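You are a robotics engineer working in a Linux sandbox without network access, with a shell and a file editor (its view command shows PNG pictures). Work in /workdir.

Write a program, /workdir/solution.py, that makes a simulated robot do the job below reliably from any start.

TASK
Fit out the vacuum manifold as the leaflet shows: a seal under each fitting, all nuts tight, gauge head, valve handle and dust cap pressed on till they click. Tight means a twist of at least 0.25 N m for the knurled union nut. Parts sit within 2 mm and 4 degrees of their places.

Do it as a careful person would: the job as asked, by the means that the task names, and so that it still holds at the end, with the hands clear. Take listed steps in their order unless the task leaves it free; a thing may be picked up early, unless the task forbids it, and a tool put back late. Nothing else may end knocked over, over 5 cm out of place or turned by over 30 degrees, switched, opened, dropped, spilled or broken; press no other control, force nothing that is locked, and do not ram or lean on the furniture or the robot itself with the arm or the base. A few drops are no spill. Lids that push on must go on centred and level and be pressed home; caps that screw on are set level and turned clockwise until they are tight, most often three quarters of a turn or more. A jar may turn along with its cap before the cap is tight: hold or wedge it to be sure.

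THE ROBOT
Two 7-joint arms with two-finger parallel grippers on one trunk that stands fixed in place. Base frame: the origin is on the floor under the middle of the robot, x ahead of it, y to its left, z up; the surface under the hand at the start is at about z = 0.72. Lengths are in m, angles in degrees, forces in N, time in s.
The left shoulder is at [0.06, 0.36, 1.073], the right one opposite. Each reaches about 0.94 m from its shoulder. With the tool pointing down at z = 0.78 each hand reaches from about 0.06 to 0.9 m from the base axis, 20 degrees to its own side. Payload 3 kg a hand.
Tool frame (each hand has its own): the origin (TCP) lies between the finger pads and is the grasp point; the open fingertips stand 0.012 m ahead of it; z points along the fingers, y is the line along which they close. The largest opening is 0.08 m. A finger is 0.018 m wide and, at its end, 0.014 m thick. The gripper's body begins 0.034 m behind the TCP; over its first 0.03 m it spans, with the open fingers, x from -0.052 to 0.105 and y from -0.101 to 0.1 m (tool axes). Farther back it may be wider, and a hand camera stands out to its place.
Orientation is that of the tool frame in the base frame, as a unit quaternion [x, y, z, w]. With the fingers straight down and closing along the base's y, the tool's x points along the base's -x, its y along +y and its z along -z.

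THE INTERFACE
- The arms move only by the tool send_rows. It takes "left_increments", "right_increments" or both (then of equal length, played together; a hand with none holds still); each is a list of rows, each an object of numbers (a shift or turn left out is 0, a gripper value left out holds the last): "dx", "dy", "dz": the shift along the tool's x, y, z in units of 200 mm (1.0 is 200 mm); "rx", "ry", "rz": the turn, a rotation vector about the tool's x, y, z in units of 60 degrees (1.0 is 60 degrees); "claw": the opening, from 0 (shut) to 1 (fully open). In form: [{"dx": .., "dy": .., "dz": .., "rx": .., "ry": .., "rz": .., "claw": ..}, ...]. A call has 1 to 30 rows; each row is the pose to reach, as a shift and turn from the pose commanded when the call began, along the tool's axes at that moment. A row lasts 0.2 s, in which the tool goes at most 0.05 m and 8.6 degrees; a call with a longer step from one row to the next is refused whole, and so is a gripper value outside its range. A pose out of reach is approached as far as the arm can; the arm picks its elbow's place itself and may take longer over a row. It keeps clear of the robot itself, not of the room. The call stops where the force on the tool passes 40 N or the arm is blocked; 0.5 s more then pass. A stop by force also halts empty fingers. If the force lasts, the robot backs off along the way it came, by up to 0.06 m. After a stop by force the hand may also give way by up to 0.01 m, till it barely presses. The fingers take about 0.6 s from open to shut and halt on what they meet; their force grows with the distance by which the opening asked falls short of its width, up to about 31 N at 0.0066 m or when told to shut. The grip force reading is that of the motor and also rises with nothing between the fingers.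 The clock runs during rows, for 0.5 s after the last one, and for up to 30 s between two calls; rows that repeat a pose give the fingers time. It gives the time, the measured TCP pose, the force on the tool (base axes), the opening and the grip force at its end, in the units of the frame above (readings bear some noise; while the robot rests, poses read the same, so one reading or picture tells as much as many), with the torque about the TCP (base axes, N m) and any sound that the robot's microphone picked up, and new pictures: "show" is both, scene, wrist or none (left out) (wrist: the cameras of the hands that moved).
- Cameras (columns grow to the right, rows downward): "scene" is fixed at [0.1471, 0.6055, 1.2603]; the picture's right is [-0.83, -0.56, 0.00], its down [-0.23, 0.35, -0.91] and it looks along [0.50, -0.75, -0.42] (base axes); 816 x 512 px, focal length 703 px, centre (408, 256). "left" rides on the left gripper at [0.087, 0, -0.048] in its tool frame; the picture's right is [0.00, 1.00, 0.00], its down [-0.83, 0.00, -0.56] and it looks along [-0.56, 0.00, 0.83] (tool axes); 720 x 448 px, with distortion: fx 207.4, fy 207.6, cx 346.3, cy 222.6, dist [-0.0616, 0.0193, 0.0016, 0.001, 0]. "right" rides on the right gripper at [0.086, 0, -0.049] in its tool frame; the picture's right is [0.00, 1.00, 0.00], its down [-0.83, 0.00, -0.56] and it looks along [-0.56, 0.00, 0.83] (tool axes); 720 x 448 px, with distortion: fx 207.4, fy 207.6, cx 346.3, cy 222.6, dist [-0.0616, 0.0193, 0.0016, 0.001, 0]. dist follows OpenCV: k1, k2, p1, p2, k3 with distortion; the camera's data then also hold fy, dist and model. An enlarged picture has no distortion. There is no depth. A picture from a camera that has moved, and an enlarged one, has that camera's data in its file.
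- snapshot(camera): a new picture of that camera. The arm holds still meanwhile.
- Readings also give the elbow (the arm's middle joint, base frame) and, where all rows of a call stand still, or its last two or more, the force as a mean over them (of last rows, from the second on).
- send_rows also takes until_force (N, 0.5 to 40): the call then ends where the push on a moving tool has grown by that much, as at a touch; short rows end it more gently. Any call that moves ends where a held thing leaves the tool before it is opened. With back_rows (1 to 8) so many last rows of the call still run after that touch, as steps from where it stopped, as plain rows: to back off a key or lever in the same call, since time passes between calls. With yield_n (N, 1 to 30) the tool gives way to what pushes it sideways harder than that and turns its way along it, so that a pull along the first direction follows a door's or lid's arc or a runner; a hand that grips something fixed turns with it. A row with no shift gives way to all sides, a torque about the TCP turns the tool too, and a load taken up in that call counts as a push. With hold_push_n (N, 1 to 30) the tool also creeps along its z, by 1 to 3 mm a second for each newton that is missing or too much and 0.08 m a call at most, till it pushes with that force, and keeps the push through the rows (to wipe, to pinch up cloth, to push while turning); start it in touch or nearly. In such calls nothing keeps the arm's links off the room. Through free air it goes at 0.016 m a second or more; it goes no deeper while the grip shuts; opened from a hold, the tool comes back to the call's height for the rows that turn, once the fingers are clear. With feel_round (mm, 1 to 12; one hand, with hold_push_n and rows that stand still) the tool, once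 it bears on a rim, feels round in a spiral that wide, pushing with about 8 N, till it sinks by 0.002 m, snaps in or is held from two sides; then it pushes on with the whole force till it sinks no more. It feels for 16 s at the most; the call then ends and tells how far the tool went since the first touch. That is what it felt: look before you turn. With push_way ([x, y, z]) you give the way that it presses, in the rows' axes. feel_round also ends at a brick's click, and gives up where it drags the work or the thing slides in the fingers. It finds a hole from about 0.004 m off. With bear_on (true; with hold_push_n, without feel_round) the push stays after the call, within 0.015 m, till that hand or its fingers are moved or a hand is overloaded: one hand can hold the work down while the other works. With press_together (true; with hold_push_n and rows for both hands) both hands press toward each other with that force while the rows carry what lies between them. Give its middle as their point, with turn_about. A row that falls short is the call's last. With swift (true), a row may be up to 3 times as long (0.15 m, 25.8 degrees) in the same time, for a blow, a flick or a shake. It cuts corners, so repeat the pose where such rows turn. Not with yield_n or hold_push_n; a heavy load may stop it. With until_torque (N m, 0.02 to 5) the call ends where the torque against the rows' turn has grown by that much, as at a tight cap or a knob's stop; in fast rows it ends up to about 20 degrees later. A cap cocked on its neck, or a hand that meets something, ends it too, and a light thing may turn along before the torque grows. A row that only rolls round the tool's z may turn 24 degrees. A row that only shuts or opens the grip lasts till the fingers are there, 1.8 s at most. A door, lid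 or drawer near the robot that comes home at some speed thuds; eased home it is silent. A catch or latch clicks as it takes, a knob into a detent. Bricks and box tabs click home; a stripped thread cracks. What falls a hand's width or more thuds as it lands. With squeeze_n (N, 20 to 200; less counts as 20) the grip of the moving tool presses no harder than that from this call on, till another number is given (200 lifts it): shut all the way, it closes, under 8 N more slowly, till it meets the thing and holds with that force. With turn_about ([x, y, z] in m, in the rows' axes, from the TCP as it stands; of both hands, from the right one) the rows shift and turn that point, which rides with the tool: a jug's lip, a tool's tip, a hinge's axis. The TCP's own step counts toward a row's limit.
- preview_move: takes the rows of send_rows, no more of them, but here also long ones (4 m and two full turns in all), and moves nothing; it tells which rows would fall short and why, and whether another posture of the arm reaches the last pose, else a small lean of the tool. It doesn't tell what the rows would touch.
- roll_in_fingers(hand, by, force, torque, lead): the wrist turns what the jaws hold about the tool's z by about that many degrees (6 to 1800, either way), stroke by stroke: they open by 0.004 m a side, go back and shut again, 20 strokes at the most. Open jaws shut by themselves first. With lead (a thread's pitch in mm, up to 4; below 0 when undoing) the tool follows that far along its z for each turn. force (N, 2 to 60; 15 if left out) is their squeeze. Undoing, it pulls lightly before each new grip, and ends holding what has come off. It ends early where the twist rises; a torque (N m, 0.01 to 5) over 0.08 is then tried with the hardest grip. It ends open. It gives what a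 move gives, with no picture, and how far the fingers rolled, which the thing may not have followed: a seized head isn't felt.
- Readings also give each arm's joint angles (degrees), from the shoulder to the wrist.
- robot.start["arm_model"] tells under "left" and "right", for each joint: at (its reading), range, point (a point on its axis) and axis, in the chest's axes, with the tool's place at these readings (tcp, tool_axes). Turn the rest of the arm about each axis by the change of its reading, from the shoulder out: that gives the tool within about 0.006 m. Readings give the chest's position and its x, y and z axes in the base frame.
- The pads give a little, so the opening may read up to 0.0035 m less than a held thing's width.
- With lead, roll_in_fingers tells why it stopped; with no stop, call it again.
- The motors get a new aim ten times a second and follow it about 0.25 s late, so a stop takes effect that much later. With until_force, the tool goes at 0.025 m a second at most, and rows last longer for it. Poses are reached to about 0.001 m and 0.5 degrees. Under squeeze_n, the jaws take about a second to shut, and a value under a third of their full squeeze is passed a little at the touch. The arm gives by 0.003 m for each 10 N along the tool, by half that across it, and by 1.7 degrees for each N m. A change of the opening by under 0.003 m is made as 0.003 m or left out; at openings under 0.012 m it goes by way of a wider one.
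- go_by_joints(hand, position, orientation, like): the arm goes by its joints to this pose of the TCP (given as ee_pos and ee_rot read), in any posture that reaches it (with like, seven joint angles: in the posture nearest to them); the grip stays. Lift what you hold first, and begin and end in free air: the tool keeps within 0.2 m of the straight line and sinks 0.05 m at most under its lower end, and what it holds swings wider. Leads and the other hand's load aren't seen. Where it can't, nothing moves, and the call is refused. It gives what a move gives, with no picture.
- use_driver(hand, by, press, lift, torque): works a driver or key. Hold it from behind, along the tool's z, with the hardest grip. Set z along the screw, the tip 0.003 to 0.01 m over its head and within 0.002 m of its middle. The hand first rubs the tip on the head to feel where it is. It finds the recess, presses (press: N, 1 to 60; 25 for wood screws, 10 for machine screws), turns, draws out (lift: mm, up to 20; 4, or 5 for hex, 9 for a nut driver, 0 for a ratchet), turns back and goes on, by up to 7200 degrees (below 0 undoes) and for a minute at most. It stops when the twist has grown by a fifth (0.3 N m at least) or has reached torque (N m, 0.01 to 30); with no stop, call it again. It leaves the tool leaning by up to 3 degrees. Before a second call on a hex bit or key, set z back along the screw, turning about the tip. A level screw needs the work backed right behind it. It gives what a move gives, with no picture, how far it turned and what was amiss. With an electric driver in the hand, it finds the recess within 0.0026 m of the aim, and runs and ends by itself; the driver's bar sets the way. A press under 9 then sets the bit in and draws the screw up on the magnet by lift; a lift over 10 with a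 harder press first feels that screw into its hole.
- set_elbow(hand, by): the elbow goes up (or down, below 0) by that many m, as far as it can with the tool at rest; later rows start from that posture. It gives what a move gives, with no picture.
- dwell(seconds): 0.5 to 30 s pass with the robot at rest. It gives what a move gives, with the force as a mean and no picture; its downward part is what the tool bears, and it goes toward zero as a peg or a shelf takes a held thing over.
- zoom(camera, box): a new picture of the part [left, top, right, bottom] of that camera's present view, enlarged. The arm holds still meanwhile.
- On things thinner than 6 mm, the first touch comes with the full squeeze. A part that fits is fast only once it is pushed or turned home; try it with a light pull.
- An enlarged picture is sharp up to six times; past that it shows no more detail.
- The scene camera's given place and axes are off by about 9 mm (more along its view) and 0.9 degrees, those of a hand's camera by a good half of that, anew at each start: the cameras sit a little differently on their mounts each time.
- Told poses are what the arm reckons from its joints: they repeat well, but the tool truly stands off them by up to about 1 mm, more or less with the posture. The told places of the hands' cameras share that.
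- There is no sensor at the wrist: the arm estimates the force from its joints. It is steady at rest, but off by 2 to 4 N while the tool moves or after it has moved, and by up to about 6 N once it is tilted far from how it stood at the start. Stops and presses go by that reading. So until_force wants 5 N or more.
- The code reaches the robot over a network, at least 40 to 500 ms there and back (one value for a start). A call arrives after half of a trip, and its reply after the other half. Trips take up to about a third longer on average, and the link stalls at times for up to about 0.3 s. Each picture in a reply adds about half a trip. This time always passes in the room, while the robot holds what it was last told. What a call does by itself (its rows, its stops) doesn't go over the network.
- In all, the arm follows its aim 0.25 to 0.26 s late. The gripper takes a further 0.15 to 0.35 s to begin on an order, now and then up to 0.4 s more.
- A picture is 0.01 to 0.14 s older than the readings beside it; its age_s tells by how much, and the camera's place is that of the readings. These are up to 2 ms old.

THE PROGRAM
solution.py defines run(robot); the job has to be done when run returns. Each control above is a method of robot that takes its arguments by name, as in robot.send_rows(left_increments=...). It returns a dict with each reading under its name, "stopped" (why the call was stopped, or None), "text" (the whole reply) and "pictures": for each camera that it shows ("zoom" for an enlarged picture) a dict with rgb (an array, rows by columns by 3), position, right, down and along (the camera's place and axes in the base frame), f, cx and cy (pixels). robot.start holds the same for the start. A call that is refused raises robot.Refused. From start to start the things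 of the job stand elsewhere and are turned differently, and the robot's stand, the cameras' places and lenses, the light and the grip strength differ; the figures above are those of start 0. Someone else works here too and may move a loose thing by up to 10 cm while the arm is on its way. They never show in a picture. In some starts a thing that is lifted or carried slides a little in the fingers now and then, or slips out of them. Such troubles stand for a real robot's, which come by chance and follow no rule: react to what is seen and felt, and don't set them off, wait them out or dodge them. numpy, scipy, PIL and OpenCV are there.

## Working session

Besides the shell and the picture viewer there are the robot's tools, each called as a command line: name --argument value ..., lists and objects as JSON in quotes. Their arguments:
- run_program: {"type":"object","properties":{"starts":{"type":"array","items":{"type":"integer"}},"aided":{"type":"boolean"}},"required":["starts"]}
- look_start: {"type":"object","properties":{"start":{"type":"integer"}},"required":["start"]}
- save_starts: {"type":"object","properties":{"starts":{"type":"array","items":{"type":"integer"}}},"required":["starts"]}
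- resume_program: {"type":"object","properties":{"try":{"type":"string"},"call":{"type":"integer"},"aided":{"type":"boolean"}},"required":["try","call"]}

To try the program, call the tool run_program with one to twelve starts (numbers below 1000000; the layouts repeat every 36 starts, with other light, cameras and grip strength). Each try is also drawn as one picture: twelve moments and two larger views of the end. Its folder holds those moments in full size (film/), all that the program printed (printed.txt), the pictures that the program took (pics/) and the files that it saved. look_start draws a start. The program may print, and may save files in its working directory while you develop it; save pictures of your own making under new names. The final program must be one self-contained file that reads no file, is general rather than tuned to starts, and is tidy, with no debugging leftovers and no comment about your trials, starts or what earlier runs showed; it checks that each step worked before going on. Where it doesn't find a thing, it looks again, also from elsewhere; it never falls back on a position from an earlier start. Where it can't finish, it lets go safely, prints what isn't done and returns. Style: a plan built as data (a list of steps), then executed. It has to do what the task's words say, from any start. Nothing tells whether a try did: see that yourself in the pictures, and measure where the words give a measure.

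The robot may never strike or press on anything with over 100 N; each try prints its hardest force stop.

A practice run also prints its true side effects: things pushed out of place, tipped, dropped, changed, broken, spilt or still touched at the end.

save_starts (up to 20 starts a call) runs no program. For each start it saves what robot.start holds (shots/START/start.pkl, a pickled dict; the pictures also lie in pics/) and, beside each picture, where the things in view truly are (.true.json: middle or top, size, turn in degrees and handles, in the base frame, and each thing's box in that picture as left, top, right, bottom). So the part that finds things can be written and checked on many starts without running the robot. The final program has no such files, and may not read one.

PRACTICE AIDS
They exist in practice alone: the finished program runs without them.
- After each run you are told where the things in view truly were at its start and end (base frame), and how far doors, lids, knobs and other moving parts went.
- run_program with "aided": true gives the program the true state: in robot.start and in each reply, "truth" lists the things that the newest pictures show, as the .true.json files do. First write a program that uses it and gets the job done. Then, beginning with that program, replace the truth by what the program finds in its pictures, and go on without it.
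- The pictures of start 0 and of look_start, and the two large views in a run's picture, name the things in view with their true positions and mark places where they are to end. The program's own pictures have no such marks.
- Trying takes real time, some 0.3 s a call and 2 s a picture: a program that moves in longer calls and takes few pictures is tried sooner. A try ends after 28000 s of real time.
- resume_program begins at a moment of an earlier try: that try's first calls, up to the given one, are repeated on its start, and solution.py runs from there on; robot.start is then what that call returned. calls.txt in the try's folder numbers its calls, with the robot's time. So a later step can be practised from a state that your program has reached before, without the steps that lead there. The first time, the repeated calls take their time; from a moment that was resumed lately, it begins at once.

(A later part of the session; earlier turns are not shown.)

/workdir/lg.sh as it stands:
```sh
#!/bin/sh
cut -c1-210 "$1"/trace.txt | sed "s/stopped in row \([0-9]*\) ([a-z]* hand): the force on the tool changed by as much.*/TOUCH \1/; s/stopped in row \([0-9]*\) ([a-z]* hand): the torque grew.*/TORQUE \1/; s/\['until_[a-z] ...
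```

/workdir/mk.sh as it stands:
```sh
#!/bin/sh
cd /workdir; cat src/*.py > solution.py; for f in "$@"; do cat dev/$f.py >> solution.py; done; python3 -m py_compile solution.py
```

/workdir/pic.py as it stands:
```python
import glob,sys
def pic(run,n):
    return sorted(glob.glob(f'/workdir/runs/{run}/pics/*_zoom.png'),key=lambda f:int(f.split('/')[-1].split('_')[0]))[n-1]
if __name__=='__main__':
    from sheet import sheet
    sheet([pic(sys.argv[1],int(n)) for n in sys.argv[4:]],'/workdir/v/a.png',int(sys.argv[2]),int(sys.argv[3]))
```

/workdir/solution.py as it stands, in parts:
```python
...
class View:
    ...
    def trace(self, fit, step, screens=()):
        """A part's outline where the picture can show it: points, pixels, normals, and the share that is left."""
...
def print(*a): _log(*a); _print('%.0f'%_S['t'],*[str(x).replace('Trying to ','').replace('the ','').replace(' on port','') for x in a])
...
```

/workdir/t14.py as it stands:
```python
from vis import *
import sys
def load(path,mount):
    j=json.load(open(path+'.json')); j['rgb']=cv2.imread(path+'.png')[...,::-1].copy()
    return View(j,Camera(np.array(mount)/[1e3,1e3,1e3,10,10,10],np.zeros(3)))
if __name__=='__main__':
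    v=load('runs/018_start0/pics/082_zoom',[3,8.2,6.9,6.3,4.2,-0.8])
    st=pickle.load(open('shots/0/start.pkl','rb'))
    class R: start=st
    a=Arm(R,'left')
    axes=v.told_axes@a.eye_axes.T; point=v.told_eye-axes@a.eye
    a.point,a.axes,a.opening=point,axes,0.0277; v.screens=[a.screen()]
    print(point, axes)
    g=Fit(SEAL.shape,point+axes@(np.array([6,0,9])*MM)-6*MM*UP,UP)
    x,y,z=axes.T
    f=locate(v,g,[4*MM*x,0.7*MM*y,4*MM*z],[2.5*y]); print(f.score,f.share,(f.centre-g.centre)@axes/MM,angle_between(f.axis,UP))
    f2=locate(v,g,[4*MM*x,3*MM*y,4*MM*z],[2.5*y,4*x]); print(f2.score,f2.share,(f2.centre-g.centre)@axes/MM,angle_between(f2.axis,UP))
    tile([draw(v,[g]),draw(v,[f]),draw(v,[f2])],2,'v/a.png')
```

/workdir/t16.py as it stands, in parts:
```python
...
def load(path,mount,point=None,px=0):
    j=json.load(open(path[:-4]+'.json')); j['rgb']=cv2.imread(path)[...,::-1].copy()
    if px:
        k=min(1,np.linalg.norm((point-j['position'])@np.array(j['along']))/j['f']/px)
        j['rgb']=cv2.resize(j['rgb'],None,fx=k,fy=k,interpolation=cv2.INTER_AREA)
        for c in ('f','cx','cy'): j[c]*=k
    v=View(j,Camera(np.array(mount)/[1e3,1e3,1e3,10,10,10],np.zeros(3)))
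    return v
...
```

```bash
cd /workdir && for r in 034_start90 034_start95 034_start93; do echo == $r; ./lg.sh runs/$r | grep -v 'preview:\|set_elbow\|joints\|wound\|recheck' | grep -m1 -B5 -A7 "passed its limit" | cut -c1-170; done; echo == 77; ./lg.sh runs/035_start77 | awk '/STEP tighten the union nut on port VENT/{p=1} p{print} /turned/{if(p)exit}' | cut -c1-130; echo == 110;  ./lg.sh runs/035_start110 | grep "strain\|turned"
```

```text
== 034_start90
 835.7 send r n1 z 812.9 yaw 30 e [-2.4 -0. -1.1] f [-1.9 -1.1 0.2] tz -0.05 w 55.1 
 841.3 send r n1 z 813.8 yaw 156 e [-0.4 -0.5 -0.2] f [-2.1 -2.2 -1.1] tz -0.13 w 44.3 
 842.8 send r n8 z 813.6 yaw 115 e [-0.7 -2.5 -0.4] f [-3.3 -1.2 2.7] tz -0.22 w 43.9 TORQUE 5
 844.0 send r n1 z 813.4 yaw 115 e [-0.1 0.5 -0.2] f [-2.8 -1.4 1.1] tz 0.00 w 55.8 
 848.8 send r n1 z 813.9 yaw 156 e [-0.4 -0.4 -0.1] f [-4.1 -4.2 2. ] tz 0.24 w 45.0 
 854.3 send r n1 z 813.0 yaw 146 e [0.2 -0.8 -1. ] f [-1. -2.3 -0.1] tz 0.09 w 49.0 stopped in row 1 (right hand): the force on the tool passed its limit at 40 N (the rea
 855.6 send r n1 z 813.0 yaw 146 e [0.1 0.2 0. ] f [-1. -2.1 -0.1] tz 0.07 w 55.8 
 855.6 strain 0.60
 856.6 confirm #81 0.63 sh 0.78 [-0.8 -0.2 0.2] tilt 0.1 err [1.5 -0. 0.6] tilt 0
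 856.6 turned 922.5818967107921
 856.6 STEP set the gauge head on port GAUGE call 532
 863.5 carry gauge head [569.3 -233.9 720. ] ax [0. 0. 1.] r y0 l0 c0.0 > r y0 l-0 c0.0 held [0. 0. 6.6] call 536
 866.8 inspect #83 ['0.71', '0.24', '0.74'] (([569.2, -234.5, 719.5]), 0) err [1.2 -0.5 -0.1] tilt 0
== 034_start95
 841.7 send r n1 z 813.8 yaw 150 e [0.6 1.4 -0.2] f [1.5 4.4 0.3] tz 0.10 w 44.9 
 843.7 send r n7 z 813.3 yaw 42 e [1.9 1.7 -0.7] f [7.2 5.4 0.6] tz 0.00 w 44.9 
 845.4 send r n1 z 813.3 yaw 42 e [2. 1.7 -0.7] f [-0.3 0.1 0.6] tz -0.03 w 55.1 
 851.1 send r n1 z 813.7 yaw 150 e [0.9 1.3 -0.3] f [4.6 2. 0.2] tz -0.04 w 43.8 
 852.9 send r n7 z 813.5 yaw 82 e [1.4 1.6 -0.5] f [1.6 1.9 2.2] tz -1.51 w 44.1 TORQUE 7
 853.9 send r n1 z 814.0 yaw 83 e [-0.1 0. 0.5] f [0. -0.1 0.2] tz -0.04 w 56.0 stopped in row 1 (right hand): the force on the tool passed its limit at 40 N (the reading
 855.2 send r n1 z 814.0 yaw 83 e [0. -0.3 0. ] f [-0.7 0.2 -0.1] tz -0.05 w 56.0 
 860.5 send r n1 z 813.7 yaw 150 e [1.3 1.4 -0.3] f [3.4 3.2 0. ] tz -0.31 w 44.7 
 866.0 send r n1 z 813.7 yaw 138 e [0.4 1.9 -0.3] f [0.8 -0.3 -0.7] tz 0.05 w 56.0 
 866.0 strain 1.00
 867.1 confirm #81 0.68 sh 0.77 [0.8 -0.1 0.5] tilt 0.2 err [-0.3 -0.9 0.9] tilt 0
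 867.1 turned 930.894830637935
 867.1 STEP set the gauge head on port GAUGE call 538
== 034_start93
 902.5 carry seal [535. 135. 720.] ax [0. 0. 1.] r y30 l0 c0.1 > r y30 l-0 c0.2 held [0. 0. 9.] call 337
 909.4 inspect #87 ['0.63', '0.63'] (([535.7, 135.5, 719.6]), 0) err [0.7 0.5 -0.4] tilt 0
 912.6 send r n1 z 734.0 yaw 30 e [-0.2 0.4 -0.6] f [-2. -0.7 2.1] tz 0.02 w 28.7 
 923.6 load #88 0.53 sh 0.90 moved [0.3 0.6 -0.3] turn 0.7 err [0.4 0.2 0.3] tilt 1
 923.6 pile #89 0.55 sh 0.88 [-0.1 -0. 0. ] seat z 806.1
 927.5 send r n5 z 808.1 yaw 30 e [0.5 -0. 6. ] f [-1.3 -0.2 1.8] tz 0.08 w 28.7 stopped in row 5 (right hand): the force on the tool passed its limit at 40 N (the readin
 928.8 send r n1 z 808.1 yaw 30 e [0. 0. 0.] f [-1. -0.4 1.1] tz 0.06 w 39.7 
 929.9 confirm #90 0.60 sh 1.00 [-0.1 -0. -0.2] tilt 0.2 err [0.3 0.6 -0.2] tilt 0
 929.9 STEP set the sensor tube on port GAUGE call 354
 934.8 carry sensor tube [505. -165. 720.] ax [0. 0. 1.] r y0 l0 c0.0 > r y0 l-0 c0.0 held [0. 0. 3.] call 358
 938.4 inspect #92 ['0.58', '0.60'] (([506.6, -167.1, 719.6]), 0) err [0.6 -0.1 -0.4] tilt 0
 943.8 send r n1 z 749.5 yaw 0 e [0.1 0.3 -0.1] f [-0.4 -0.8 1.6] tz 0.03 w 18.2 
 951.5 load #93 0.53 sh 0.65 moved [-0.4 0.7 -0.2] turn 0.6 err [0.7 0.2 -1.1] tilt 0
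== 77
 570.0 STEP tighten the union nut on port VENT call 320
 579.8 go_by_joints l [-8, -42, -13, 159, -10, 62, -14] > [-22, -40, 0, 159, 0, 62, -22] 
 592.0 send r n1 z 814.5 yaw 150 e [0.5 -1.1 0.5] f [-3.3 -2. -0.9] tz 0.08 w 44.8 
 594.1 send r n7 z 813.8 yaw 42 e [-2.8 -1.5 -0.2] f [-10.3 -4. 3.8] tz 0.04 w 44.8 
 595.9 send r n1 z 813.8 yaw 42 e [-2.9 -1.4 -0.2] f [-0.7 0.9 0.4] tz 0.06 w 55.7 
 597.0 send r n2 z 813.8 yaw 42 e [-2.9 -1.5 -0.2] f [-0.7 0.9 0.3] tz 0.06 w 55.7 
 601.8 send r n1 z 814.4 yaw 150 e [-0.7 -0.5 0.4] f [-4.5 0.7 0.5] tz 0.06 w 44.8 
 604.0 send r n7 z 814.0 yaw 42 e [-2. -0.7 0. ] f [-8.3 -0.5 0.8] tz -0.03 w 44.8 
 605.7 send r n1 z 813.9 yaw 42 e [-2.1 -0.7 -0.1] f [-1.8 2. -0.9] tz -0.01 w 56.0 
 611.8 send r n1 z 814.4 yaw 150 e [-0.6 -0.7 0.4] f [-4.4 -1.7 -0.6] tz -0.09 w 45.4 
 614.0 send r n7 z 813.7 yaw 42 e [-2.3 -0.9 -0.3] f [-7.6 -0.4 3.3] tz 0.01 w 45.4 
 615.7 send r n1 z 813.8 yaw 42 e [-2.4 -0.9 -0.2] f [0.1 2.3 0.5] tz -0.01 w 55.4 
 621.6 send r n1 z 814.1 yaw 150 e [-0.2 -0.6 0.1] f [-4.9 0.6 0.4] tz -0.04 w 44.2 
 623.8 send r n7 z 813.7 yaw 42 e [-2.5 -1. -0.3] f [-10. -4.4 1.7] tz 0.09 w 44.2 
 625.3 send r n1 z 813.8 yaw 42 e [-2.6 -0.8 -0.2] f [-2.6 -0.2 1.2] tz 0.00 w 55.0 
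 631.2 send r n1 z 814.4 yaw 150 e [-0.3 -0.7 0.4] f [-4.5 -1.2 1.8] tz 0.01 w 45.4 
 633.3 send r n7 z 814.0 yaw 42 e [-2.6 -1.1 0. ] f [-11.5 -2.8 5.3] tz -0.04 w 45.4 
 635.0 send r n1 z 814.0 yaw 42 e [-2.6 -1.1 0. ] f [-1.7 0.9 2. ] tz -0.05 w 55.4 
 641.1 send r n1 z 814.5 yaw 150 e [-0.1 -0.7 0.5] f [-3. -0.8 2. ] tz -0.05 w 44.5 
 643.2 send r n7 z 813.9 yaw 42 e [-2.4 -0.6 -0.1] f [-10.3 -1.1 2.6] tz -0.03 w 44.2 
 644.7 send r n1 z 813.8 yaw 42 e [-2.4 -0.7 -0.2] f [-2.5 1.1 0.4] tz 0.01 w 55.0 
 650.7 send r n1 z 814.8 yaw 150 e [-0. -0.8 0.8] f [-5.5 -0.9 1.6] tz -0.06 w 45.1 
 652.8 send r n7 z 814.0 yaw 42 e [-2.5 -1. 0. ] f [-9.7 -1.3 4.1] tz -0.04 w 45.1 
 654.3 send r n1 z 814.0 yaw 42 e [-2.6 -1. 0. ] f [-1.3 1.8 0.4] tz -0.03 w 55.0 
 660.2 send r n1 z 814.0 yaw 150 e [-0.3 -0.8 0. ] f [-5.2 -0.3 2.9] tz 0.05 w 44.8 
 662.3 send r n7 z 813.8 yaw 42 e [-2.4 -1. -0.2] f [-10. -3.3 2.3] tz 0.03 w 44.5 
 664.1 send r n1 z 813.9 yaw 42 e [-2.5 -1. -0.1] f [-0.3 1.2 0.9] tz -0.07 w 55.4 
 670.1 send r n1 z 814.1 yaw 150 e [0.2 -0.9 0.1] f [0. -0.9 -0.8] tz 0.02 w 44.8 
 672.6 send r n7 z 813.9 yaw 42 e [-0. 1.4 -0.1] f [-2. 1.6 0.4] tz 0.20 w 45.1 
 673.7 send r n1 z 813.9 yaw 42 e [-0.1 -0.3 -0.1] f [-0.3 -0.1 1.5] tz -0.11 w 55.0 
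 679.5 send r n1 z 814.3 yaw 150 e [-0.4 -0.7 0.3] f [-3.9 -1.1 1.7] tz 0.19 w 44.5 
 682.9 send r n7 z 813.8 yaw 42 e [-0.6 0.8 -0.2] f [-4.2 3.3 1.6] tz -0.12 w 45.1 
 684.0 send r n1 z 814.0 yaw 42 e [0.2 -0.2 0. ] f [-0.7 1.3 3. ] tz -0.11 w 55.0 
 690.0 send r n1 z 814.4 yaw 150 e [-0. -0.7 0.4] f [-2.6 -0.4 1.5] tz 0.16 w 44.5 
 692.7 send r n7 z 813.8 yaw 58 e [-0.9 1.1 -0.2] f [-1.5 3.9 -1.7] tz -0.05 w 44.8 TORQUE 7
 694.0 send r n1 z 813.8 yaw 58 e [0. 0. 0.] f [-0.8 3.5 -1.6] tz 0.08 w 55.7 
 699.7 send r n1 z 814.5 yaw 150 e [-0.1 -1. 0.5] f [-4. 2.3 0.9] tz -0.01 w 44.2 
 707.9 send r n1 z 813.7 yaw 132 e [-0. -1.5 -0.3] f [-1. 2. -1.5] tz -0.13 w 55.0 
 707.9 strain 0.66
 709.0 confirm #69 0.64 sh 0.75 [-0.2 0. -0.1] tilt 0.3 err [1.5 0.1 0.3] tilt 0
 709.0 turned 1171.846272938885
== 110
 714.9 strain 0.60
 716.2 turned 959.7708174167055
 888.3 strain 0.69
 889.7 turned 934.55025395059
1020.9 strain 0.53
1022.5 turned 996.0064827333317
1189.4 strain 0.33
1214.4 strain 0.66
1215.8 turned 987.8481702616639
```

```bash
cd /workdir && cat > t37.py <<'E'
from t18 import *
import re,glob
for tr in sorted(glob.glob('runs/03[1-5]*/trace.txt')):
    run=tr.split('/')[1]
    for m in re.finditer(r"inspect #(\d+) \[[^\]]*\] None",open(tr).read()):
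        print(len(load(pic(run,int(m.group(1)))[:-4],np.zeros(6)).edges),end=' ')
E
python3 t37.py; echo; ./mk.sh; python3 - <<'E'
import ast,re,collections
s=open('/workdir/solution.py').read(); t=ast.parse(s)
names=collections.Counter(re.findall(r'[A-Za-z_]\w*',s))
defs=set()
for n in ast.walk(t):
    if isinstance(n,(ast.FunctionDef,ast.ClassDef)): defs.add(n.name)
    if isinstance(n,ast.Name) and isinstance(n.ctx,ast.Store): defs.add(n.id)
    if isinstance(n,ast.Attribute) and isinstance(n.ctx,ast.Store): defs.add(n.attr)
    if isinstance(n,ast.alias): defs.add((n.asname or n.name).split('.')[0])
print('used once:',[d for d in defs if names[d]<2])
print(max(map(len,s.split('\n'))), len(s.split('\n')), re.findall(r'truth|open\(|pickle|debug|trial',s))
E
```

```text
24552 26670 26041 23821 25147 26345 24387 20608 26265 23281 28292 26714 31623 29809 15979 12810 22120 19458 25299 28880 18860 28662 28898 
used once: []
140 1842 []
```

```bash
cd /workdir && rm -rf src_035 && cp -r src src_035 && cat src/*.py | cmp - solution.py && md5sum solution.py
```

```text
1f72255379a870a67cb0dc89b783b795  solution.py
```

run_program --starts '[117,118,119,120,121,122,123,124,125,126,127,128]'

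```text
start 117: the program ran to its end; ended at 1882 s after 797 calls; force stops 0; side effects: none; picture: runs/036_start117/film.png
truly, at the start (base frame, m): centring seal middle [0.581, 0.046, 0.726], turned -133.0 degrees; sensor tube middle [0.443, 0.006, 0.747], turned -87.0 degrees; centring seal middle [0.588, -0.243, 0.726], turned -1.0 degrees; brass vent valve middle [0.682, -0.467, 0.744], turned -78.0 degrees; centring seal middle [0.788, 0.229, 0.726], turned -33.0 degrees; copper hose barb middle [0.762, -0.059, 0.747], turned -86.0 degrees; centring seal middle [0.585, 0.153, 0.726], turned 0.0 degrees; blue blanking stub middle [0.532, -0.335, 0.737], turned 153.0 degrees; knurled union nut middle [0.442, -0.161, 0.731], turned -98.0 degrees; knurled union nut middle [0.597, -0.363, 0.731], turned 3.0 degrees; knurled union nut middle [0.562, -0.516, 0.731], turned 145.0 degrees; knurled union nut middle [0.466, -0.523, 0.731], turned 77.0 degrees; green gauge head middle [0.775, -0.285, 0.742], turned 176.0 degrees; black valve handle middle [0.747, 0.118, 0.727], turned -82.0 degrees; red dust cap middle [0.562, -0.006, 0.73], turned -179.0 degrees; black grooved roller middle [0.555, 0.302, 0.74], turned -90.0 degrees
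truly, at the end (base frame, m): centring seal middle [0.675, -0.11, 0.798], turned -151.0 degrees; sensor tube middle [0.443, 0.006, 0.747], turned -87.0 degrees; centring seal middle [0.675, -0.189, 0.798], turned 1.0 degrees; brass vent valve middle [0.682, -0.467, 0.744], turned -78.0 degrees; centring seal middle [0.796, 0.293, 0.734], turned 0.0 degrees; copper hose barb middle [0.762, -0.059, 0.747], turned -86.0 degrees; centring seal middle [0.676, -0.033, 0.798], turned 0.0 degrees; blue blanking stub middle [0.532, -0.335, 0.737], turned 153.0 degrees; knurled union nut middle [0.442, -0.161, 0.731], turned -98.0 degrees; knurled union nut middle [0.597, -0.363, 0.731], turned 3.0 degrees; knurled union nut middle [0.562, -0.516, 0.731], turned 145.0 degrees; knurled union nut middle [0.466, -0.523, 0.731], turned 77.0 degrees; green gauge head middle [0.775, -0.285, 0.742], turned 176.0 degrees; black valve handle middle [0.747, 0.118, 0.727], turned -82.0 degrees; red dust cap middle [0.562, -0.006, 0.73], turned -179.0 degrees; black grooved roller middle [0.555, 0.47, 0.74], turned -90.0 degrees
Trying to set the seal on port GAUGE: the seal slipped out of the left hand.
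Trying to set the seal on port SPARE: the seal is not where it was.
Trying to set the seal on port SPARE: no seal is to be seen.
Trying to set the seal on port SPARE: no seal is to be seen.
Trying to set the seal on port SPARE: no seal is to be seen.
Trying to set the seal on port SPARE: no seal is to be seen.
Trying to set the seal on port SPARE: no seal is to be seen.
Trying to set the seal on port SPARE: no seal is to be seen.
Trying to set the seal on port SPARE: no seal is to be seen.
Trying to set the seal on port SPARE: no seal is to be seen.
Trying to set the seal on port SPARE: no seal is to be seen.
Not done: set the seal on port SPARE; set the sensor tube on port GAUGE; set the vent valve on port VENT; set the hose barb on port PUMP; set the blanking stub on port SPARE; set the union nut on port GAUGE; tighten the union nut on port GAUGE; set the union nut on port VENT; tighten the union nut on port VENT; set the union nut on port PUMP; tighten the union nut on port PUMP; set the union nut on port SPARE; tighten the union nut on port SPARE; set the gauge head on port GAUGE; press home the gauge head on port GAUGE; set the valve handle on port VENT; press home the valve handle on port VENT; set the dust cap on port PUMP; press home the dust cap on port PUMP.

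start 118: the program ran to its end; ended at 1043 s after 657 calls; force stops 1, the hardest at 40 N; side effects: none; picture: runs/036_start118/film.png
truly, at the start (base frame, m): centring seal middle [0.715, 0.094, 0.726], turned -122.0 degrees; sensor tube middle [0.669, 0.153, 0.747], turned -174.0 degrees; centring seal middle [0.616, 0.089, 0.726], turned 105.0 degrees; brass vent valve middle [0.581, -0.215, 0.744], turned -96.0 degrees; centring seal middle [0.551, 0.074, 0.726], turned -4.0 degrees; copper hose barb middle [0.545, -0.031, 0.747], turned 6.0 degrees; centring seal middle [0.558, 0.176, 0.726], turned -177.0 degrees; blue blanking stub middle [0.78, -0.488, 0.737], turned 91.0 degrees; knurled union nut middle [0.408, -0.049, 0.731], turned -79.0 degrees; knurled union nut middle [0.431, -0.208, 0.731], turned 84.0 degrees; knurled union nut middle [0.601, -0.473, 0.731], turned 163.0 degrees; knurled union nut middle [0.533, -0.378, 0.731], turned -37.0 degrees; green gauge head middle [0.479, -0.082, 0.742], turned -6.0 degrees; black valve handle middle [0.735, 0.189, 0.727], turned 119.0 degrees; red dust cap middle [0.534, -0.093, 0.73], turned 99.0 degrees; black grooved roller middle [0.555, 0.302, 0.74], turned -90.0 degrees
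truly, at the end (base frame, m): centring seal middle [0.675, -0.111, 0.798], turned -82.0 degrees; sensor tube middle [0.675, -0.033, 0.827], turned -171.0 degrees; centring seal middle [0.675, -0.189, 0.798], turned -46.0 degrees; brass vent valve middle [0.676, -0.111, 0.824], turned -112.0 degrees; centring seal middle [0.675, -0.267, 0.798], turned -35.0 degrees; copper hose barb middle [0.675, -0.189, 0.827], turned 106.0 degrees; centring seal middle [0.675, -0.033, 0.798], turned -110.0 degrees; blue blanking stub middle [0.675, -0.267, 0.817], turned 91.0 degrees; knurled union nut middle [0.675, -0.033, 0.799], turned 32.0 degrees; knurled union nut middle [0.675, -0.111, 0.799], turned -130.0 degrees; knurled union nut middle [0.675, -0.267, 0.799], turned 163.0 degrees; knurled union nut middle [0.675, -0.189, 0.799], turned 113.0 degrees; green gauge head middle [0.675, -0.032, 0.862], turned -6.0 degrees; black valve handle middle [0.676, -0.111, 0.844], turned 90.0 degrees; red dust cap middle [0.675, -0.189, 0.848], turned 99.0 degrees; black grooved roller middle [0.555, 0.47, 0.74], turned -90.0 degrees
Trying to set the union nut on port VENT: the union nut slipped out of the right hand.
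Trying to set the union nut on port SPARE: the union nut slipped out of the right hand.
Trying to set the union nut on port SPARE: the union nut slipped out of the right hand.
The manifold is fitted out.

start 119: the program ran to its end; ended at 1354 s after 792 calls; force stops 0; side effects: none; picture: runs/036_start119/film.png
truly, at the start (base frame, m): centring seal middle [0.859, 0.034, 0.726], turned 93.0 degrees; sensor tube middle [0.632, -0.013, 0.747], turned -133.0 degrees; centring seal middle [0.492, -0.093, 0.726], turned 163.0 degrees; brass vent valve middle [0.694, -0.504, 0.744], turned -87.0 degrees; centring seal middle [0.767, 0.137, 0.726], turned -63.0 degrees; copper hose barb middle [0.476, 0.143, 0.747], turned 85.0 degrees; blue blanking stub middle [0.555, -0.334, 0.737], turned -31.0 degrees; knurled union nut middle [0.483, -0.262, 0.731], turned 127.0 degrees; knurled union nut middle [0.425, -0.413, 0.731], turned 111.0 degrees; knurled union nut middle [0.826, -0.509, 0.731], turned -26.0 degrees; knurled union nut middle [0.532, -0.446, 0.731], turned 126.0 degrees; green gauge head middle [0.666, -0.592, 0.742], turned 56.0 degrees; black valve handle middle [0.746, -0.025, 0.727], turned -87.0 degrees; red dust cap middle [0.368, -0.028, 0.73], turned -166.0 degrees
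truly, at the end (base frame, m): centring seal middle [0.675, -0.366, 0.798], turned 73.0 degrees; sensor tube middle [0.676, -0.133, 0.827], turned 118.0 degrees; centring seal middle [0.675, -0.211, 0.798], turned 157.0 degrees; brass vent valve middle [0.676, -0.211, 0.824], turned -83.0 degrees; centring seal middle [0.675, -0.133, 0.798], turned -88.0 degrees; copper hose barb middle [0.676, -0.289, 0.827], turned -80.0 degrees; blue blanking stub middle [0.675, -0.366, 0.817], turned -31.0 degrees; knurled union nut middle [0.675, -0.133, 0.799], turned -149.0 degrees; knurled union nut middle [0.675, -0.211, 0.799], turned -90.0 degrees; knurled union nut middle [0.675, -0.367, 0.799], turned 124.0 degrees; knurled union nut middle [0.675, -0.289, 0.799], turned -131.0 degrees; green gauge head middle [0.676, -0.133, 0.862], turned 55.0 degrees; black valve handle middle [0.676, -0.211, 0.844], turned -66.0 degrees; red dust cap middle [0.676, -0.289, 0.848], turned 24.0 degrees; black grooved roller middle [0.555, 0.37, 0.74], turned -90.0 degrees; white grooved roller middle [0.555, 0.632, 0.745], turned -90.0 degrees
Trying to set the gauge head on port GAUGE: the gauge head sits askew on port GAUGE.
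Trying to set the gauge head on port GAUGE: the gauge head sits askew on port GAUGE.
Trying to set the gauge head on port GAUGE: the gauge head sits askew on port GAUGE.
The manifold is fitted out.

start 120: the program ran to its end; ended at 1058 s after 637 calls; force stops 0; side effects: none; picture: runs/036_start120/film.png
truly, at the start (base frame, m): centring seal middle [0.648, 0.026, 0.726], turned -114.0 degrees; sensor tube middle [0.738, -0.088, 0.747], turned 170.0 degrees; centring seal middle [0.646, 0.096, 0.726], turned -73.0 degrees; brass vent valve middle [0.464, -0.32, 0.744], turned -111.0 degrees; centring seal middle [0.723, 0.09, 0.726], turned -159.0 degrees; copper hose barb middle [0.412, 0.127, 0.747], turned 96.0 degrees; centring seal middle [0.553, 0.128, 0.726], turned 77.0 degrees; blue blanking stub middle [0.468, -0.415, 0.737], turned 84.0 degrees; knurled union nut middle [0.578, -0.143, 0.731], turned -35.0 degrees; knurled union nut middle [0.429, -0.089, 0.731], turned 164.0 degrees; knurled union nut middle [0.556, -0.362, 0.731], turned -134.0 degrees; knurled union nut middle [0.641, -0.48, 0.731], turned 16.0 degrees; green gauge head middle [0.45, -0.223, 0.742], turned 27.0 degrees; black valve handle middle [0.47, 0.055, 0.727], turned -11.0 degrees; red dust cap middle [0.523, 0.055, 0.73], turned -67.0 degrees; black grooved roller middle [0.555, 0.302, 0.74], turned -90.0 degrees
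truly, at the end (base frame, m): centring seal middle [0.675, -0.267, 0.798], turned -154.0 degrees; sensor tube middle [0.676, -0.032, 0.827], turned 38.0 degrees; centring seal middle [0.675, -0.111, 0.798], turned -64.0 degrees; brass vent valve middle [0.675, -0.111, 0.824], turned -127.0 degrees; centring seal middle [0.675, -0.189, 0.798], turned -52.0 degrees; copper hose barb middle [0.676, -0.188, 0.827], turned -57.0 degrees; centring seal middle [0.675, -0.033, 0.798], turned 129.0 degrees; blue blanking stub middle [0.675, -0.267, 0.817], turned 83.0 degrees; knurled union nut middle [0.675, -0.111, 0.799], turned 111.0 degrees; knurled union nut middle [0.675, -0.033, 0.799], turned -104.0 degrees; knurled union nut middle [0.675, -0.189, 0.799], turned 33.0 degrees; knurled union nut middle [0.675, -0.267, 0.799], turned -145.0 degrees; green gauge head middle [0.676, -0.032, 0.862], turned 27.0 degrees; black valve handle middle [0.675, -0.111, 0.844], turned -52.0 degrees; red dust cap middle [0.676, -0.188, 0.848], turned -77.0 degrees; black grooved roller middle [0.555, 0.47, 0.74], turned -90.0 degrees
The manifold is fitted out.

start 121: the program ran to its end; ended at 991 s after 610 calls; force stops 0; side effects: none; picture: runs/036_start121/film.png
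truly, at the start (base frame, m): centring seal middle [0.637, -0.19, 0.726], turned -129.0 degrees; sensor tube middle [0.392, 0.055, 0.747], turned -112.0 degrees; centring seal middle [0.664, 0.062, 0.726], turned -157.0 degrees; brass vent valve middle [0.561, -0.446, 0.744], turned 112.0 degrees; centring seal middle [0.726, 0.086, 0.726], turned 94.0 degrees; copper hose barb middle [0.512, 0.016, 0.747], turned -11.0 degrees; centring seal middle [0.562, 0.134, 0.726], turned 160.0 degrees; blue blanking stub middle [0.673, -0.369, 0.737], turned 40.0 degrees; knurled union nut middle [0.5, -0.057, 0.731], turned 176.0 degrees; knurled union nut middle [0.604, -0.261, 0.731], turned 26.0 degrees; knurled union nut middle [0.652, -0.586, 0.731], turned -146.0 degrees; knurled union nut middle [0.829, -0.41, 0.731], turned -99.0 degrees; green gauge head middle [0.629, -0.489, 0.742], turned -93.0 degrees; black valve handle middle [0.584, -0.032, 0.727], turned 51.0 degrees; red dust cap middle [0.454, 0.17, 0.73], turned -64.0 degrees; black grooved roller middle [0.605, 0.302, 0.74], turned -90.0 degrees
truly, at the end (base frame, m): centring seal middle [0.725, -0.266, 0.798], turned -129.0 degrees; sensor tube middle [0.726, -0.033, 0.827], turned -118.0 degrees; centring seal middle [0.725, -0.189, 0.798], turned -174.0 degrees; brass vent valve middle [0.726, -0.111, 0.824], turned 106.0 degrees; centring seal middle [0.725, -0.111, 0.798], turned 53.0 degrees; copper hose barb middle [0.725, -0.189, 0.827], turned -89.0 degrees; centring seal middle [0.726, -0.033, 0.798], turned 30.0 degrees; blue blanking stub middle [0.726, -0.266, 0.817], turned 31.0 degrees; knurled union nut middle [0.725, -0.033, 0.799], turned -78.0 degrees; knurled union nut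 middle [0.725, -0.111, 0.799], turned -159.0 degrees; knurled union nut middle [0.725, -0.267, 0.799], turned 74.0 degrees; knurled union nut middle [0.725, -0.189, 0.799], turned 62.0 degrees; green gauge head middle [0.726, -0.033, 0.862], turned -93.0 degrees; black valve handle middle [0.726, -0.111, 0.844], turned 90.0 degrees; red dust cap middle [0.725, -0.189, 0.848], turned -82.0 degrees; black grooved roller middle [0.605, 0.47, 0.74], turned -90.0 degrees
The manifold is fitted out.

start 122: the program ran to its end; ended at 1074 s after 654 calls; force stops 0; side effects: none; picture: runs/036_start122/film.png
truly, at the start (base frame, m): centring seal middle [0.823, 0.097, 0.726], turned 150.0 degrees; sensor tube middle [0.366, 0.11, 0.747], turned -138.0 degrees; centring seal middle [0.451, -0.099, 0.726], turned -90.0 degrees; brass vent valve middle [0.557, -0.404, 0.744], turned 73.0 degrees; centring seal middle [0.627, 0.078, 0.726], turned 162.0 degrees; copper hose barb middle [0.495, 0.091, 0.747], turned -105.0 degrees; centring seal middle [0.475, 0.175, 0.726], turned -13.0 degrees; blue blanking stub middle [0.669, -0.53, 0.737], turned 27.0 degrees; knurled union nut middle [0.521, -0.125, 0.731], turned -13.0 degrees; knurled union nut middle [0.453, -0.25, 0.731], turned 133.0 degrees; knurled union nut middle [0.549, -0.017, 0.731], turned -87.0 degrees; knurled union nut middle [0.517, -0.334, 0.731], turned 143.0 degrees; green gauge head middle [0.572, -0.257, 0.742], turned -28.0 degrees; black valve handle middle [0.689, 0.123, 0.727], turned 124.0 degrees; red dust cap middle [0.831, 0.239, 0.73], turned 9.0 degrees
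truly, at the end (base frame, m): centring seal middle [0.675, -0.11, 0.798], turned 159.0 degrees; sensor tube middle [0.675, -0.033, 0.827], turned 34.0 degrees; centring seal middle [0.675, -0.266, 0.798], turned -89.0 degrees; brass vent valve middle [0.675, -0.11, 0.824], turned 71.0 degrees; centring seal middle [0.675, -0.189, 0.798], turned -103.0 degrees; copper hose barb middle [0.675, -0.188, 0.827], turned -52.0 degrees; centring seal middle [0.675, -0.033, 0.798], turned -149.0 degrees; blue blanking stub middle [0.675, -0.266, 0.817], turned 28.0 degrees; knurled union nut middle [0.675, -0.111, 0.799], turned 179.0 degrees; knurled union nut middle [0.675, -0.189, 0.799], turned -101.0 degrees; knurled union nut middle [0.675, -0.033, 0.799], turned 75.0 degrees; knurled union nut middle [0.675, -0.267, 0.799], turned -22.0 degrees; green gauge head middle [0.675, -0.033, 0.862], turned -28.0 degrees; black valve handle middle [0.675, -0.11, 0.844], turned 84.0 degrees; red dust cap middle [0.675, -0.188, 0.848], turned -31.0 degrees; black grooved roller middle [0.555, 0.47, 0.74], turned -90.0 degrees
Trying to set the sensor tube on port GAUGE: the sensor tube slipped out of the right hand.
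The manifold is fitted out.

start 123: the program ran to its end; ended at 1087 s after 631 calls; force stops 2, the hardest at 40 N; side effects: none; picture: runs/036_start123/film.png
truly, at the start (base frame, m): centring seal middle [0.76, 0.115, 0.726], turned -76.0 degrees; sensor tube middle [0.788, -0.096, 0.747], turned 175.0 degrees; centring seal middle [0.588, -0.009, 0.726], turned -169.0 degrees; brass vent valve middle [0.574, -0.355, 0.744], turned 73.0 degrees; centring seal middle [0.664, 0.211, 0.726], turned 133.0 degrees; copper hose barb middle [0.445, 0.104, 0.747], turned -7.0 degrees; centring seal middle [0.555, 0.119, 0.726], turned 126.0 degrees; blue blanking stub middle [0.562, -0.434, 0.737], turned 92.0 degrees; knurled union nut middle [0.581, -0.212, 0.731], turned -78.0 degrees; knurled union nut middle [0.605, -0.534, 0.731], turned -174.0 degrees; knurled union nut middle [0.641, -0.359, 0.731], turned 40.0 degrees; knurled union nut middle [0.451, -0.286, 0.731], turned 116.0 degrees; green gauge head middle [0.655, -0.108, 0.742], turned 126.0 degrees; black valve handle middle [0.627, 0.048, 0.727], turned 113.0 degrees; red dust cap middle [0.524, -0.084, 0.73], turned 162.0 degrees; black grooved roller middle [0.605, 0.302, 0.74], turned -90.0 degrees
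truly, at the end (base frame, m): centring seal middle [0.726, -0.189, 0.798], turned -41.0 degrees; sensor tube middle [0.726, -0.032, 0.827], turned 58.0 degrees; centring seal middle [0.725, -0.266, 0.798], turned -169.0 degrees; brass vent valve middle [0.724, -0.111, 0.824], turned 72.0 degrees; centring seal middle [0.725, -0.032, 0.798], turned 38.0 degrees; copper hose barb middle [0.726, -0.189, 0.827], turned -146.0 degrees; centring seal middle [0.725, -0.111, 0.798], turned 114.0 degrees; blue blanking stub middle [0.725, -0.266, 0.817], turned 92.0 degrees; knurled union nut middle [0.725, -0.033, 0.799], turned 26.0 degrees; knurled union nut middle [0.725, -0.267, 0.799], turned 29.0 degrees; knurled union nut middle [0.725, -0.189, 0.799], turned 156.0 degrees; knurled union nut middle [0.725, -0.111, 0.799], turned -77.0 degrees; green gauge head middle [0.726, -0.032, 0.862], turned 125.0 degrees; black valve handle middle [0.724, -0.111, 0.844], turned 152.0 degrees; red dust cap middle [0.726, -0.189, 0.848], turned 161.0 degrees; black grooved roller middle [0.605, 0.47, 0.74], turned -90.0 degrees
The manifold is fitted out.

start 124: the program ran to its end; ended at 1218 s after 657 calls; force stops 1, the hardest at 40 N; side effects: none; picture: runs/036_start124/film.png
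truly, at the start (base frame, m): centring seal middle [0.643, 0.18, 0.726], turned -61.0 degrees; sensor tube middle [0.537, -0.094, 0.747], turned 92.0 degrees; centring seal middle [0.601, -0.156, 0.726], turned 12.0 degrees; brass vent valve middle [0.743, -0.124, 0.744], turned 105.0 degrees; centring seal middle [0.339, 0.086, 0.726], turned 128.0 degrees; copper hose barb middle [0.657, 0.123, 0.747], turned 74.0 degrees; centring seal middle [0.649, -0.368, 0.726], turned -131.0 degrees; blue blanking stub middle [0.614, -0.554, 0.737], turned 93.0 degrees; knurled union nut middle [0.382, -0.3, 0.731], turned 87.0 degrees; knurled union nut middle [0.858, -0.391, 0.731], turned -111.0 degrees; knurled union nut middle [0.549, -0.282, 0.731], turned 102.0 degrees; knurled union nut middle [0.531, -0.373, 0.731], turned -89.0 degrees; green gauge head middle [0.75, -0.383, 0.742], turned -5.0 degrees; black valve handle middle [0.544, 0.024, 0.727], turned 119.0 degrees; red dust cap middle [0.563, 0.246, 0.73], turned 51.0 degrees; manifold leaflet middle [0.897, -0.078, 0.853], turned -90.0 degrees
truly, at the end (base frame, m): centring seal middle [0.675, -0.032, 0.798], turned 1.0 degrees; sensor tube middle [0.676, -0.032, 0.827], turned 37.0 degrees; centring seal middle [0.676, -0.189, 0.798], turned 139.0 degrees; brass vent valve middle [0.675, -0.111, 0.824], turned 101.0 degrees; copper hose barb middle [0.675, -0.189, 0.827], turned -24.0 degrees; centring seal middle [0.675, -0.266, 0.798], turned -161.0 degrees; blue blanking stub middle [0.676, -0.267, 0.817], turned 93.0 degrees; knurled union nut middle [0.675, -0.111, 0.799], turned -107.0 degrees; knurled union nut middle [0.675, -0.267, 0.799], turned 33.0 degrees; knurled union nut middle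 [0.675, -0.033, 0.799], turned -135.0 degrees; knurled union nut middle [0.675, -0.189, 0.799], turned 31.0 degrees; green gauge head middle [0.676, -0.032, 0.862], turned -6.0 degrees; black valve handle middle [0.675, -0.111, 0.844], turned 79.0 degrees; red dust cap middle [0.676, -0.19, 0.849], turned -59.0 degrees; black grooved roller middle [0.555, 0.47, 0.74], turned -90.0 degrees; black grooved roller middle [0.555, 0.414, 0.74], turned -90.0 degrees
Trying to set the sensor tube on port GAUGE: the sensor tube slipped out of the right hand.
Trying to set the vent valve on port VENT: the vent valve slipped out of the right hand.
Trying to set the union nut on port GAUGE: the union nut slipped out of the right hand.
The manifold is fitted out.

start 125: the program ran to its end; ended at 1129 s after 698 calls; force stops 1, the hardest at 40 N; side effects: none; picture: runs/036_start125/film.png
truly, at the start (base frame, m): centring seal middle [0.544, -0.029, 0.726], turned -12.0 degrees; sensor tube middle [0.694, 0.074, 0.747], turned -94.0 degrees; centring seal middle [0.774, 0.069, 0.726], turned -151.0 degrees; brass vent valve middle [0.567, -0.425, 0.744], turned 46.0 degrees; copper hose barb middle [0.612, -0.154, 0.747], turned -26.0 degrees; centring seal middle [0.502, -0.168, 0.726], turned 67.0 degrees; blue blanking stub middle [0.629, -0.432, 0.737], turned 167.0 degrees; knurled union nut middle [0.656, -0.252, 0.731], turned -122.0 degrees; knurled union nut middle [0.68, -0.163, 0.731], turned 16.0 degrees; knurled union nut middle [0.823, -0.482, 0.731], turned -80.0 degrees; knurled union nut middle [0.9, -0.419, 0.731], turned -98.0 degrees; green gauge head middle [0.661, -0.329, 0.742], turned -85.0 degrees; black valve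 handle middle [0.692, 0.226, 0.727], turned -55.0 degrees; red dust cap middle [0.628, -0.065, 0.73], turned -63.0 degrees; black grooved roller middle [0.655, 0.302, 0.74], turned -90.0 degrees; black grooved roller middle [0.655, 0.358, 0.74], turned -90.0 degrees
truly, at the end (base frame, m): centring seal middle [0.775, -0.11, 0.798], turned -19.0 degrees; sensor tube middle [0.776, -0.033, 0.827], turned -21.0 degrees; centring seal middle [0.775, -0.033, 0.798], turned 134.0 degrees; brass vent valve middle [0.776, -0.11, 0.824], turned 5.0 degrees; copper hose barb middle [0.776, -0.189, 0.827], turned -82.0 degrees; centring seal middle [0.775, -0.189, 0.798], turned -111.0 degrees; blue blanking stub middle [0.775, -0.266, 0.817], turned 167.0 degrees; knurled union nut middle [0.775, -0.111, 0.799], turned -1.0 degrees; knurled union nut middle [0.775, -0.033, 0.799], turned 146.0 degrees; knurled union nut middle [0.775, -0.267, 0.799], turned 120.0 degrees; knurled union nut middle [0.775, -0.189, 0.799], turned -19.0 degrees; green gauge head middle [0.776, -0.033, 0.862], turned -85.0 degrees; black valve handle middle [0.776, -0.11, 0.844], turned -96.0 degrees; red dust cap middle [0.776, -0.189, 0.849], turned -64.0 degrees; black grooved roller middle [0.655, 0.47, 0.74], turned -90.0 degrees; black grooved roller middle [0.655, 0.414, 0.74], turned -90.0 degrees
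The manifold is fitted out.

start 126: the program ran to its end; ended at 1026 s after 648 calls; force stops 0; side effects: none; picture: runs/036_start126/film.png
truly, at the start (base frame, m): centring seal middle [0.756, 0.016, 0.726], turned -170.0 degrees; sensor tube middle [0.585, 0.135, 0.747], turned -154.0 degrees; centring seal middle [0.597, -0.139, 0.726], turned 173.0 degrees; brass vent valve middle [0.552, -0.024, 0.744], turned 75.0 degrees; centring seal middle [0.391, 0.176, 0.726], turned 138.0 degrees; copper hose barb middle [0.536, 0.064, 0.747], turned 110.0 degrees; centring seal middle [0.749, -0.087, 0.726], turned -114.0 degrees; blue blanking stub middle [0.464, -0.28, 0.737], turned 53.0 degrees; knurled union nut middle [0.543, -0.398, 0.731], turned 138.0 degrees; knurled union nut middle [0.457, -0.168, 0.731], turned -96.0 degrees; knurled union nut middle [0.45, -0.434, 0.731], turned -109.0 degrees; knurled union nut middle [0.657, -0.458, 0.731], turned 79.0 degrees; green gauge head middle [0.568, -0.234, 0.742], turned -2.0 degrees; black valve handle middle [0.697, 0.107, 0.727], turned 28.0 degrees; red dust cap middle [0.621, 0.183, 0.73], turned -13.0 degrees; black grooved roller middle [0.555, 0.302, 0.74], turned -90.0 degrees
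truly, at the end (base frame, m): centring seal middle [0.675, -0.112, 0.798], turned -173.0 degrees; sensor tube middle [0.676, -0.033, 0.827], turned -117.0 degrees; centring seal middle [0.675, -0.267, 0.798], turned 174.0 degrees; brass vent valve middle [0.675, -0.112, 0.824], turned 66.0 degrees; copper hose barb middle [0.675, -0.189, 0.827], turned 96.0 degrees; centring seal middle [0.675, -0.189, 0.798], turned 60.0 degrees; blue blanking stub middle [0.675, -0.267, 0.817], turned 54.0 degrees; knurled union nut middle [0.675, -0.111, 0.799], turned -79.0 degrees; knurled union nut middle [0.675, -0.033, 0.799], turned 25.0 degrees; knurled union nut middle [0.675, -0.189, 0.799], turned 10.0 degrees; knurled union nut middle [0.675, -0.267, 0.799], turned -79.0 degrees; green gauge head middle [0.676, -0.033, 0.862], turned -2.0 degrees; black valve handle middle [0.675, -0.112, 0.844], turned 28.0 degrees; red dust cap middle [0.675, -0.189, 0.849], turned -73.0 degrees; black grooved roller middle [0.555, 0.47, 0.74], turned -90.0 degrees; black grooved roller middle [0.555, 0.414, 0.74], turned -90.0 degrees
Trying to set the gauge head on port GAUGE: the gauge head sits askew on port GAUGE.
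The manifold is fitted out.

start 127: the program ran to its end; ended at 1287 s after 664 calls; force stops 0; side effects: none; picture: runs/036_start127/film.png
truly, at the start (base frame, m): centring seal middle [0.573, 0.058, 0.726], turned -27.0 degrees; sensor tube middle [0.75, 0.049, 0.747], turned -158.0 degrees; centring seal middle [0.571, -0.186, 0.726], turned -57.0 degrees; brass vent valve middle [0.631, -0.607, 0.744], turned 9.0 degrees; centring seal middle [0.534, -0.092, 0.726], turned 149.0 degrees; copper hose barb middle [0.632, 0.014, 0.747], turned -12.0 degrees; centring seal middle [0.505, -0.294, 0.726], turned -157.0 degrees; blue blanking stub middle [0.511, -0.426, 0.737], turned 127.0 degrees; knurled union nut middle [0.737, -0.473, 0.731], turned -75.0 degrees; knurled union nut middle [0.594, -0.286, 0.731], turned -47.0 degrees; knurled union nut middle [0.468, -0.137, 0.731], turned -107.0 degrees; knurled union nut middle [0.588, -0.485, 0.731], turned -154.0 degrees; green gauge head middle [0.57, -0.594, 0.742], turned 107.0 degrees; black valve handle middle [0.581, 0.126, 0.727], turned 94.0 degrees; red dust cap middle [0.8, -0.145, 0.73], turned 76.0 degrees; black grooved roller middle [0.605, 0.252, 0.74], turned -90.0 degrees
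truly, at the end (base frame, m): centring seal middle [0.725, -0.083, 0.798], turned 12.0 degrees; sensor tube middle [0.726, -0.083, 0.827], turned 161.0 degrees; centring seal middle [0.725, -0.239, 0.798], turned 52.0 degrees; brass vent valve middle [0.725, -0.162, 0.824], turned 2.0 degrees; centring seal middle [0.725, -0.161, 0.798], turned 145.0 degrees; copper hose barb middle [0.726, -0.239, 0.827], turned -140.0 degrees; centring seal middle [0.725, -0.317, 0.798], turned -157.0 degrees; blue blanking stub middle [0.726, -0.316, 0.817], turned 127.0 degrees; knurled union nut middle [0.725, -0.239, 0.799], turned 71.0 degrees; knurled union nut middle [0.725, -0.161, 0.799], turned 105.0 degrees; knurled union nut middle [0.725, -0.083, 0.799], turned -12.0 degrees; knurled union nut middle [0.725, -0.317, 0.799], turned 23.0 degrees; green gauge head middle [0.726, -0.083, 0.862], turned 107.0 degrees; black valve handle middle [0.725, -0.162, 0.844], turned 124.0 degrees; red dust cap middle [0.726, -0.239, 0.848], turned 75.0 degrees; black grooved roller middle [0.605, 0.42, 0.74], turned -90.0 degrees
Trying to clear the way: the dust cap is not where it was.
Trying to set the hose barb on port PUMP: the hose barb slipped out of the right hand.
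Trying to set the union nut on port GAUGE: the union nut slipped out of the right hand.
The manifold is fitted out.

start 128: the program ran to its end; ended at 1392 s after 736 calls; force stops 0; side effects: none; picture: runs/036_start128/film.png
truly, at the start (base frame, m): centring seal middle [0.549, -0.085, 0.726], turned -109.0 degrees; sensor tube middle [0.463, -0.197, 0.747], turned 72.0 degrees; centring seal middle [0.441, 0.08, 0.726], turned 68.0 degrees; brass vent valve middle [0.578, -0.212, 0.744], turned -34.0 degrees; centring seal middle [0.618, 0.049, 0.726], turned -61.0 degrees; copper hose barb middle [0.703, 0.175, 0.747], turned -122.0 degrees; centring seal middle [0.482, -0.057, 0.726], turned 124.0 degrees; blue blanking stub middle [0.405, -0.236, 0.737], turned -5.0 degrees; knurled union nut middle [0.643, -0.197, 0.731], turned 9.0 degrees; knurled union nut middle [0.67, -0.435, 0.731], turned 73.0 degrees; knurled union nut middle [0.483, -0.474, 0.731], turned -32.0 degrees; knurled union nut middle [0.842, -0.423, 0.731], turned 112.0 degrees; green gauge head middle [0.615, -0.129, 0.742], turned -68.0 degrees; black valve handle middle [0.789, -0.163, 0.727], turned -56.0 degrees; red dust cap middle [0.753, 0.151, 0.73], turned 88.0 degrees
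truly, at the end (base frame, m): centring seal middle [0.725, -0.267, 0.798], turned -106.0 degrees; sensor tube middle [0.725, -0.033, 0.827], turned 41.0 degrees; centring seal middle [0.725, -0.033, 0.798], turned 35.0 degrees; brass vent valve middle [0.725, -0.11, 0.824], turned -34.0 degrees; centring seal middle [0.725, -0.11, 0.798], turned -60.0 degrees; copper hose barb middle [0.725, -0.189, 0.827], turned -168.0 degrees; centring seal middle [0.725, -0.189, 0.798], turned 81.0 degrees; blue blanking stub middle [0.725, -0.267, 0.817], turned -30.0 degrees; knurled union nut middle [0.725, -0.033, 0.799], turned 178.0 degrees; knurled union nut middle [0.725, -0.189, 0.799], turned -118.0 degrees; knurled union nut middle [0.725, -0.267, 0.799], turned 167.0 degrees; knurled union nut middle [0.725, -0.111, 0.799], turned -56.0 degrees; green gauge head middle [0.725, -0.033, 0.862], turned -67.0 degrees; black valve handle middle [0.725, -0.11, 0.844], turned -6.0 degrees; red dust cap middle [0.725, -0.189, 0.848], turned 83.0 degrees; black grooved roller middle [0.605, 0.47, 0.74], turned -90.0 degrees
Trying to set the seal on port GAUGE: the seal is not where it was.
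Trying to set the blanking stub on port SPARE: the blanking stub slipped out of the right hand.
Trying to set the dust cap on port PUMP: the dust cap slipped out of the right hand.
The manifold is fitted out.
```

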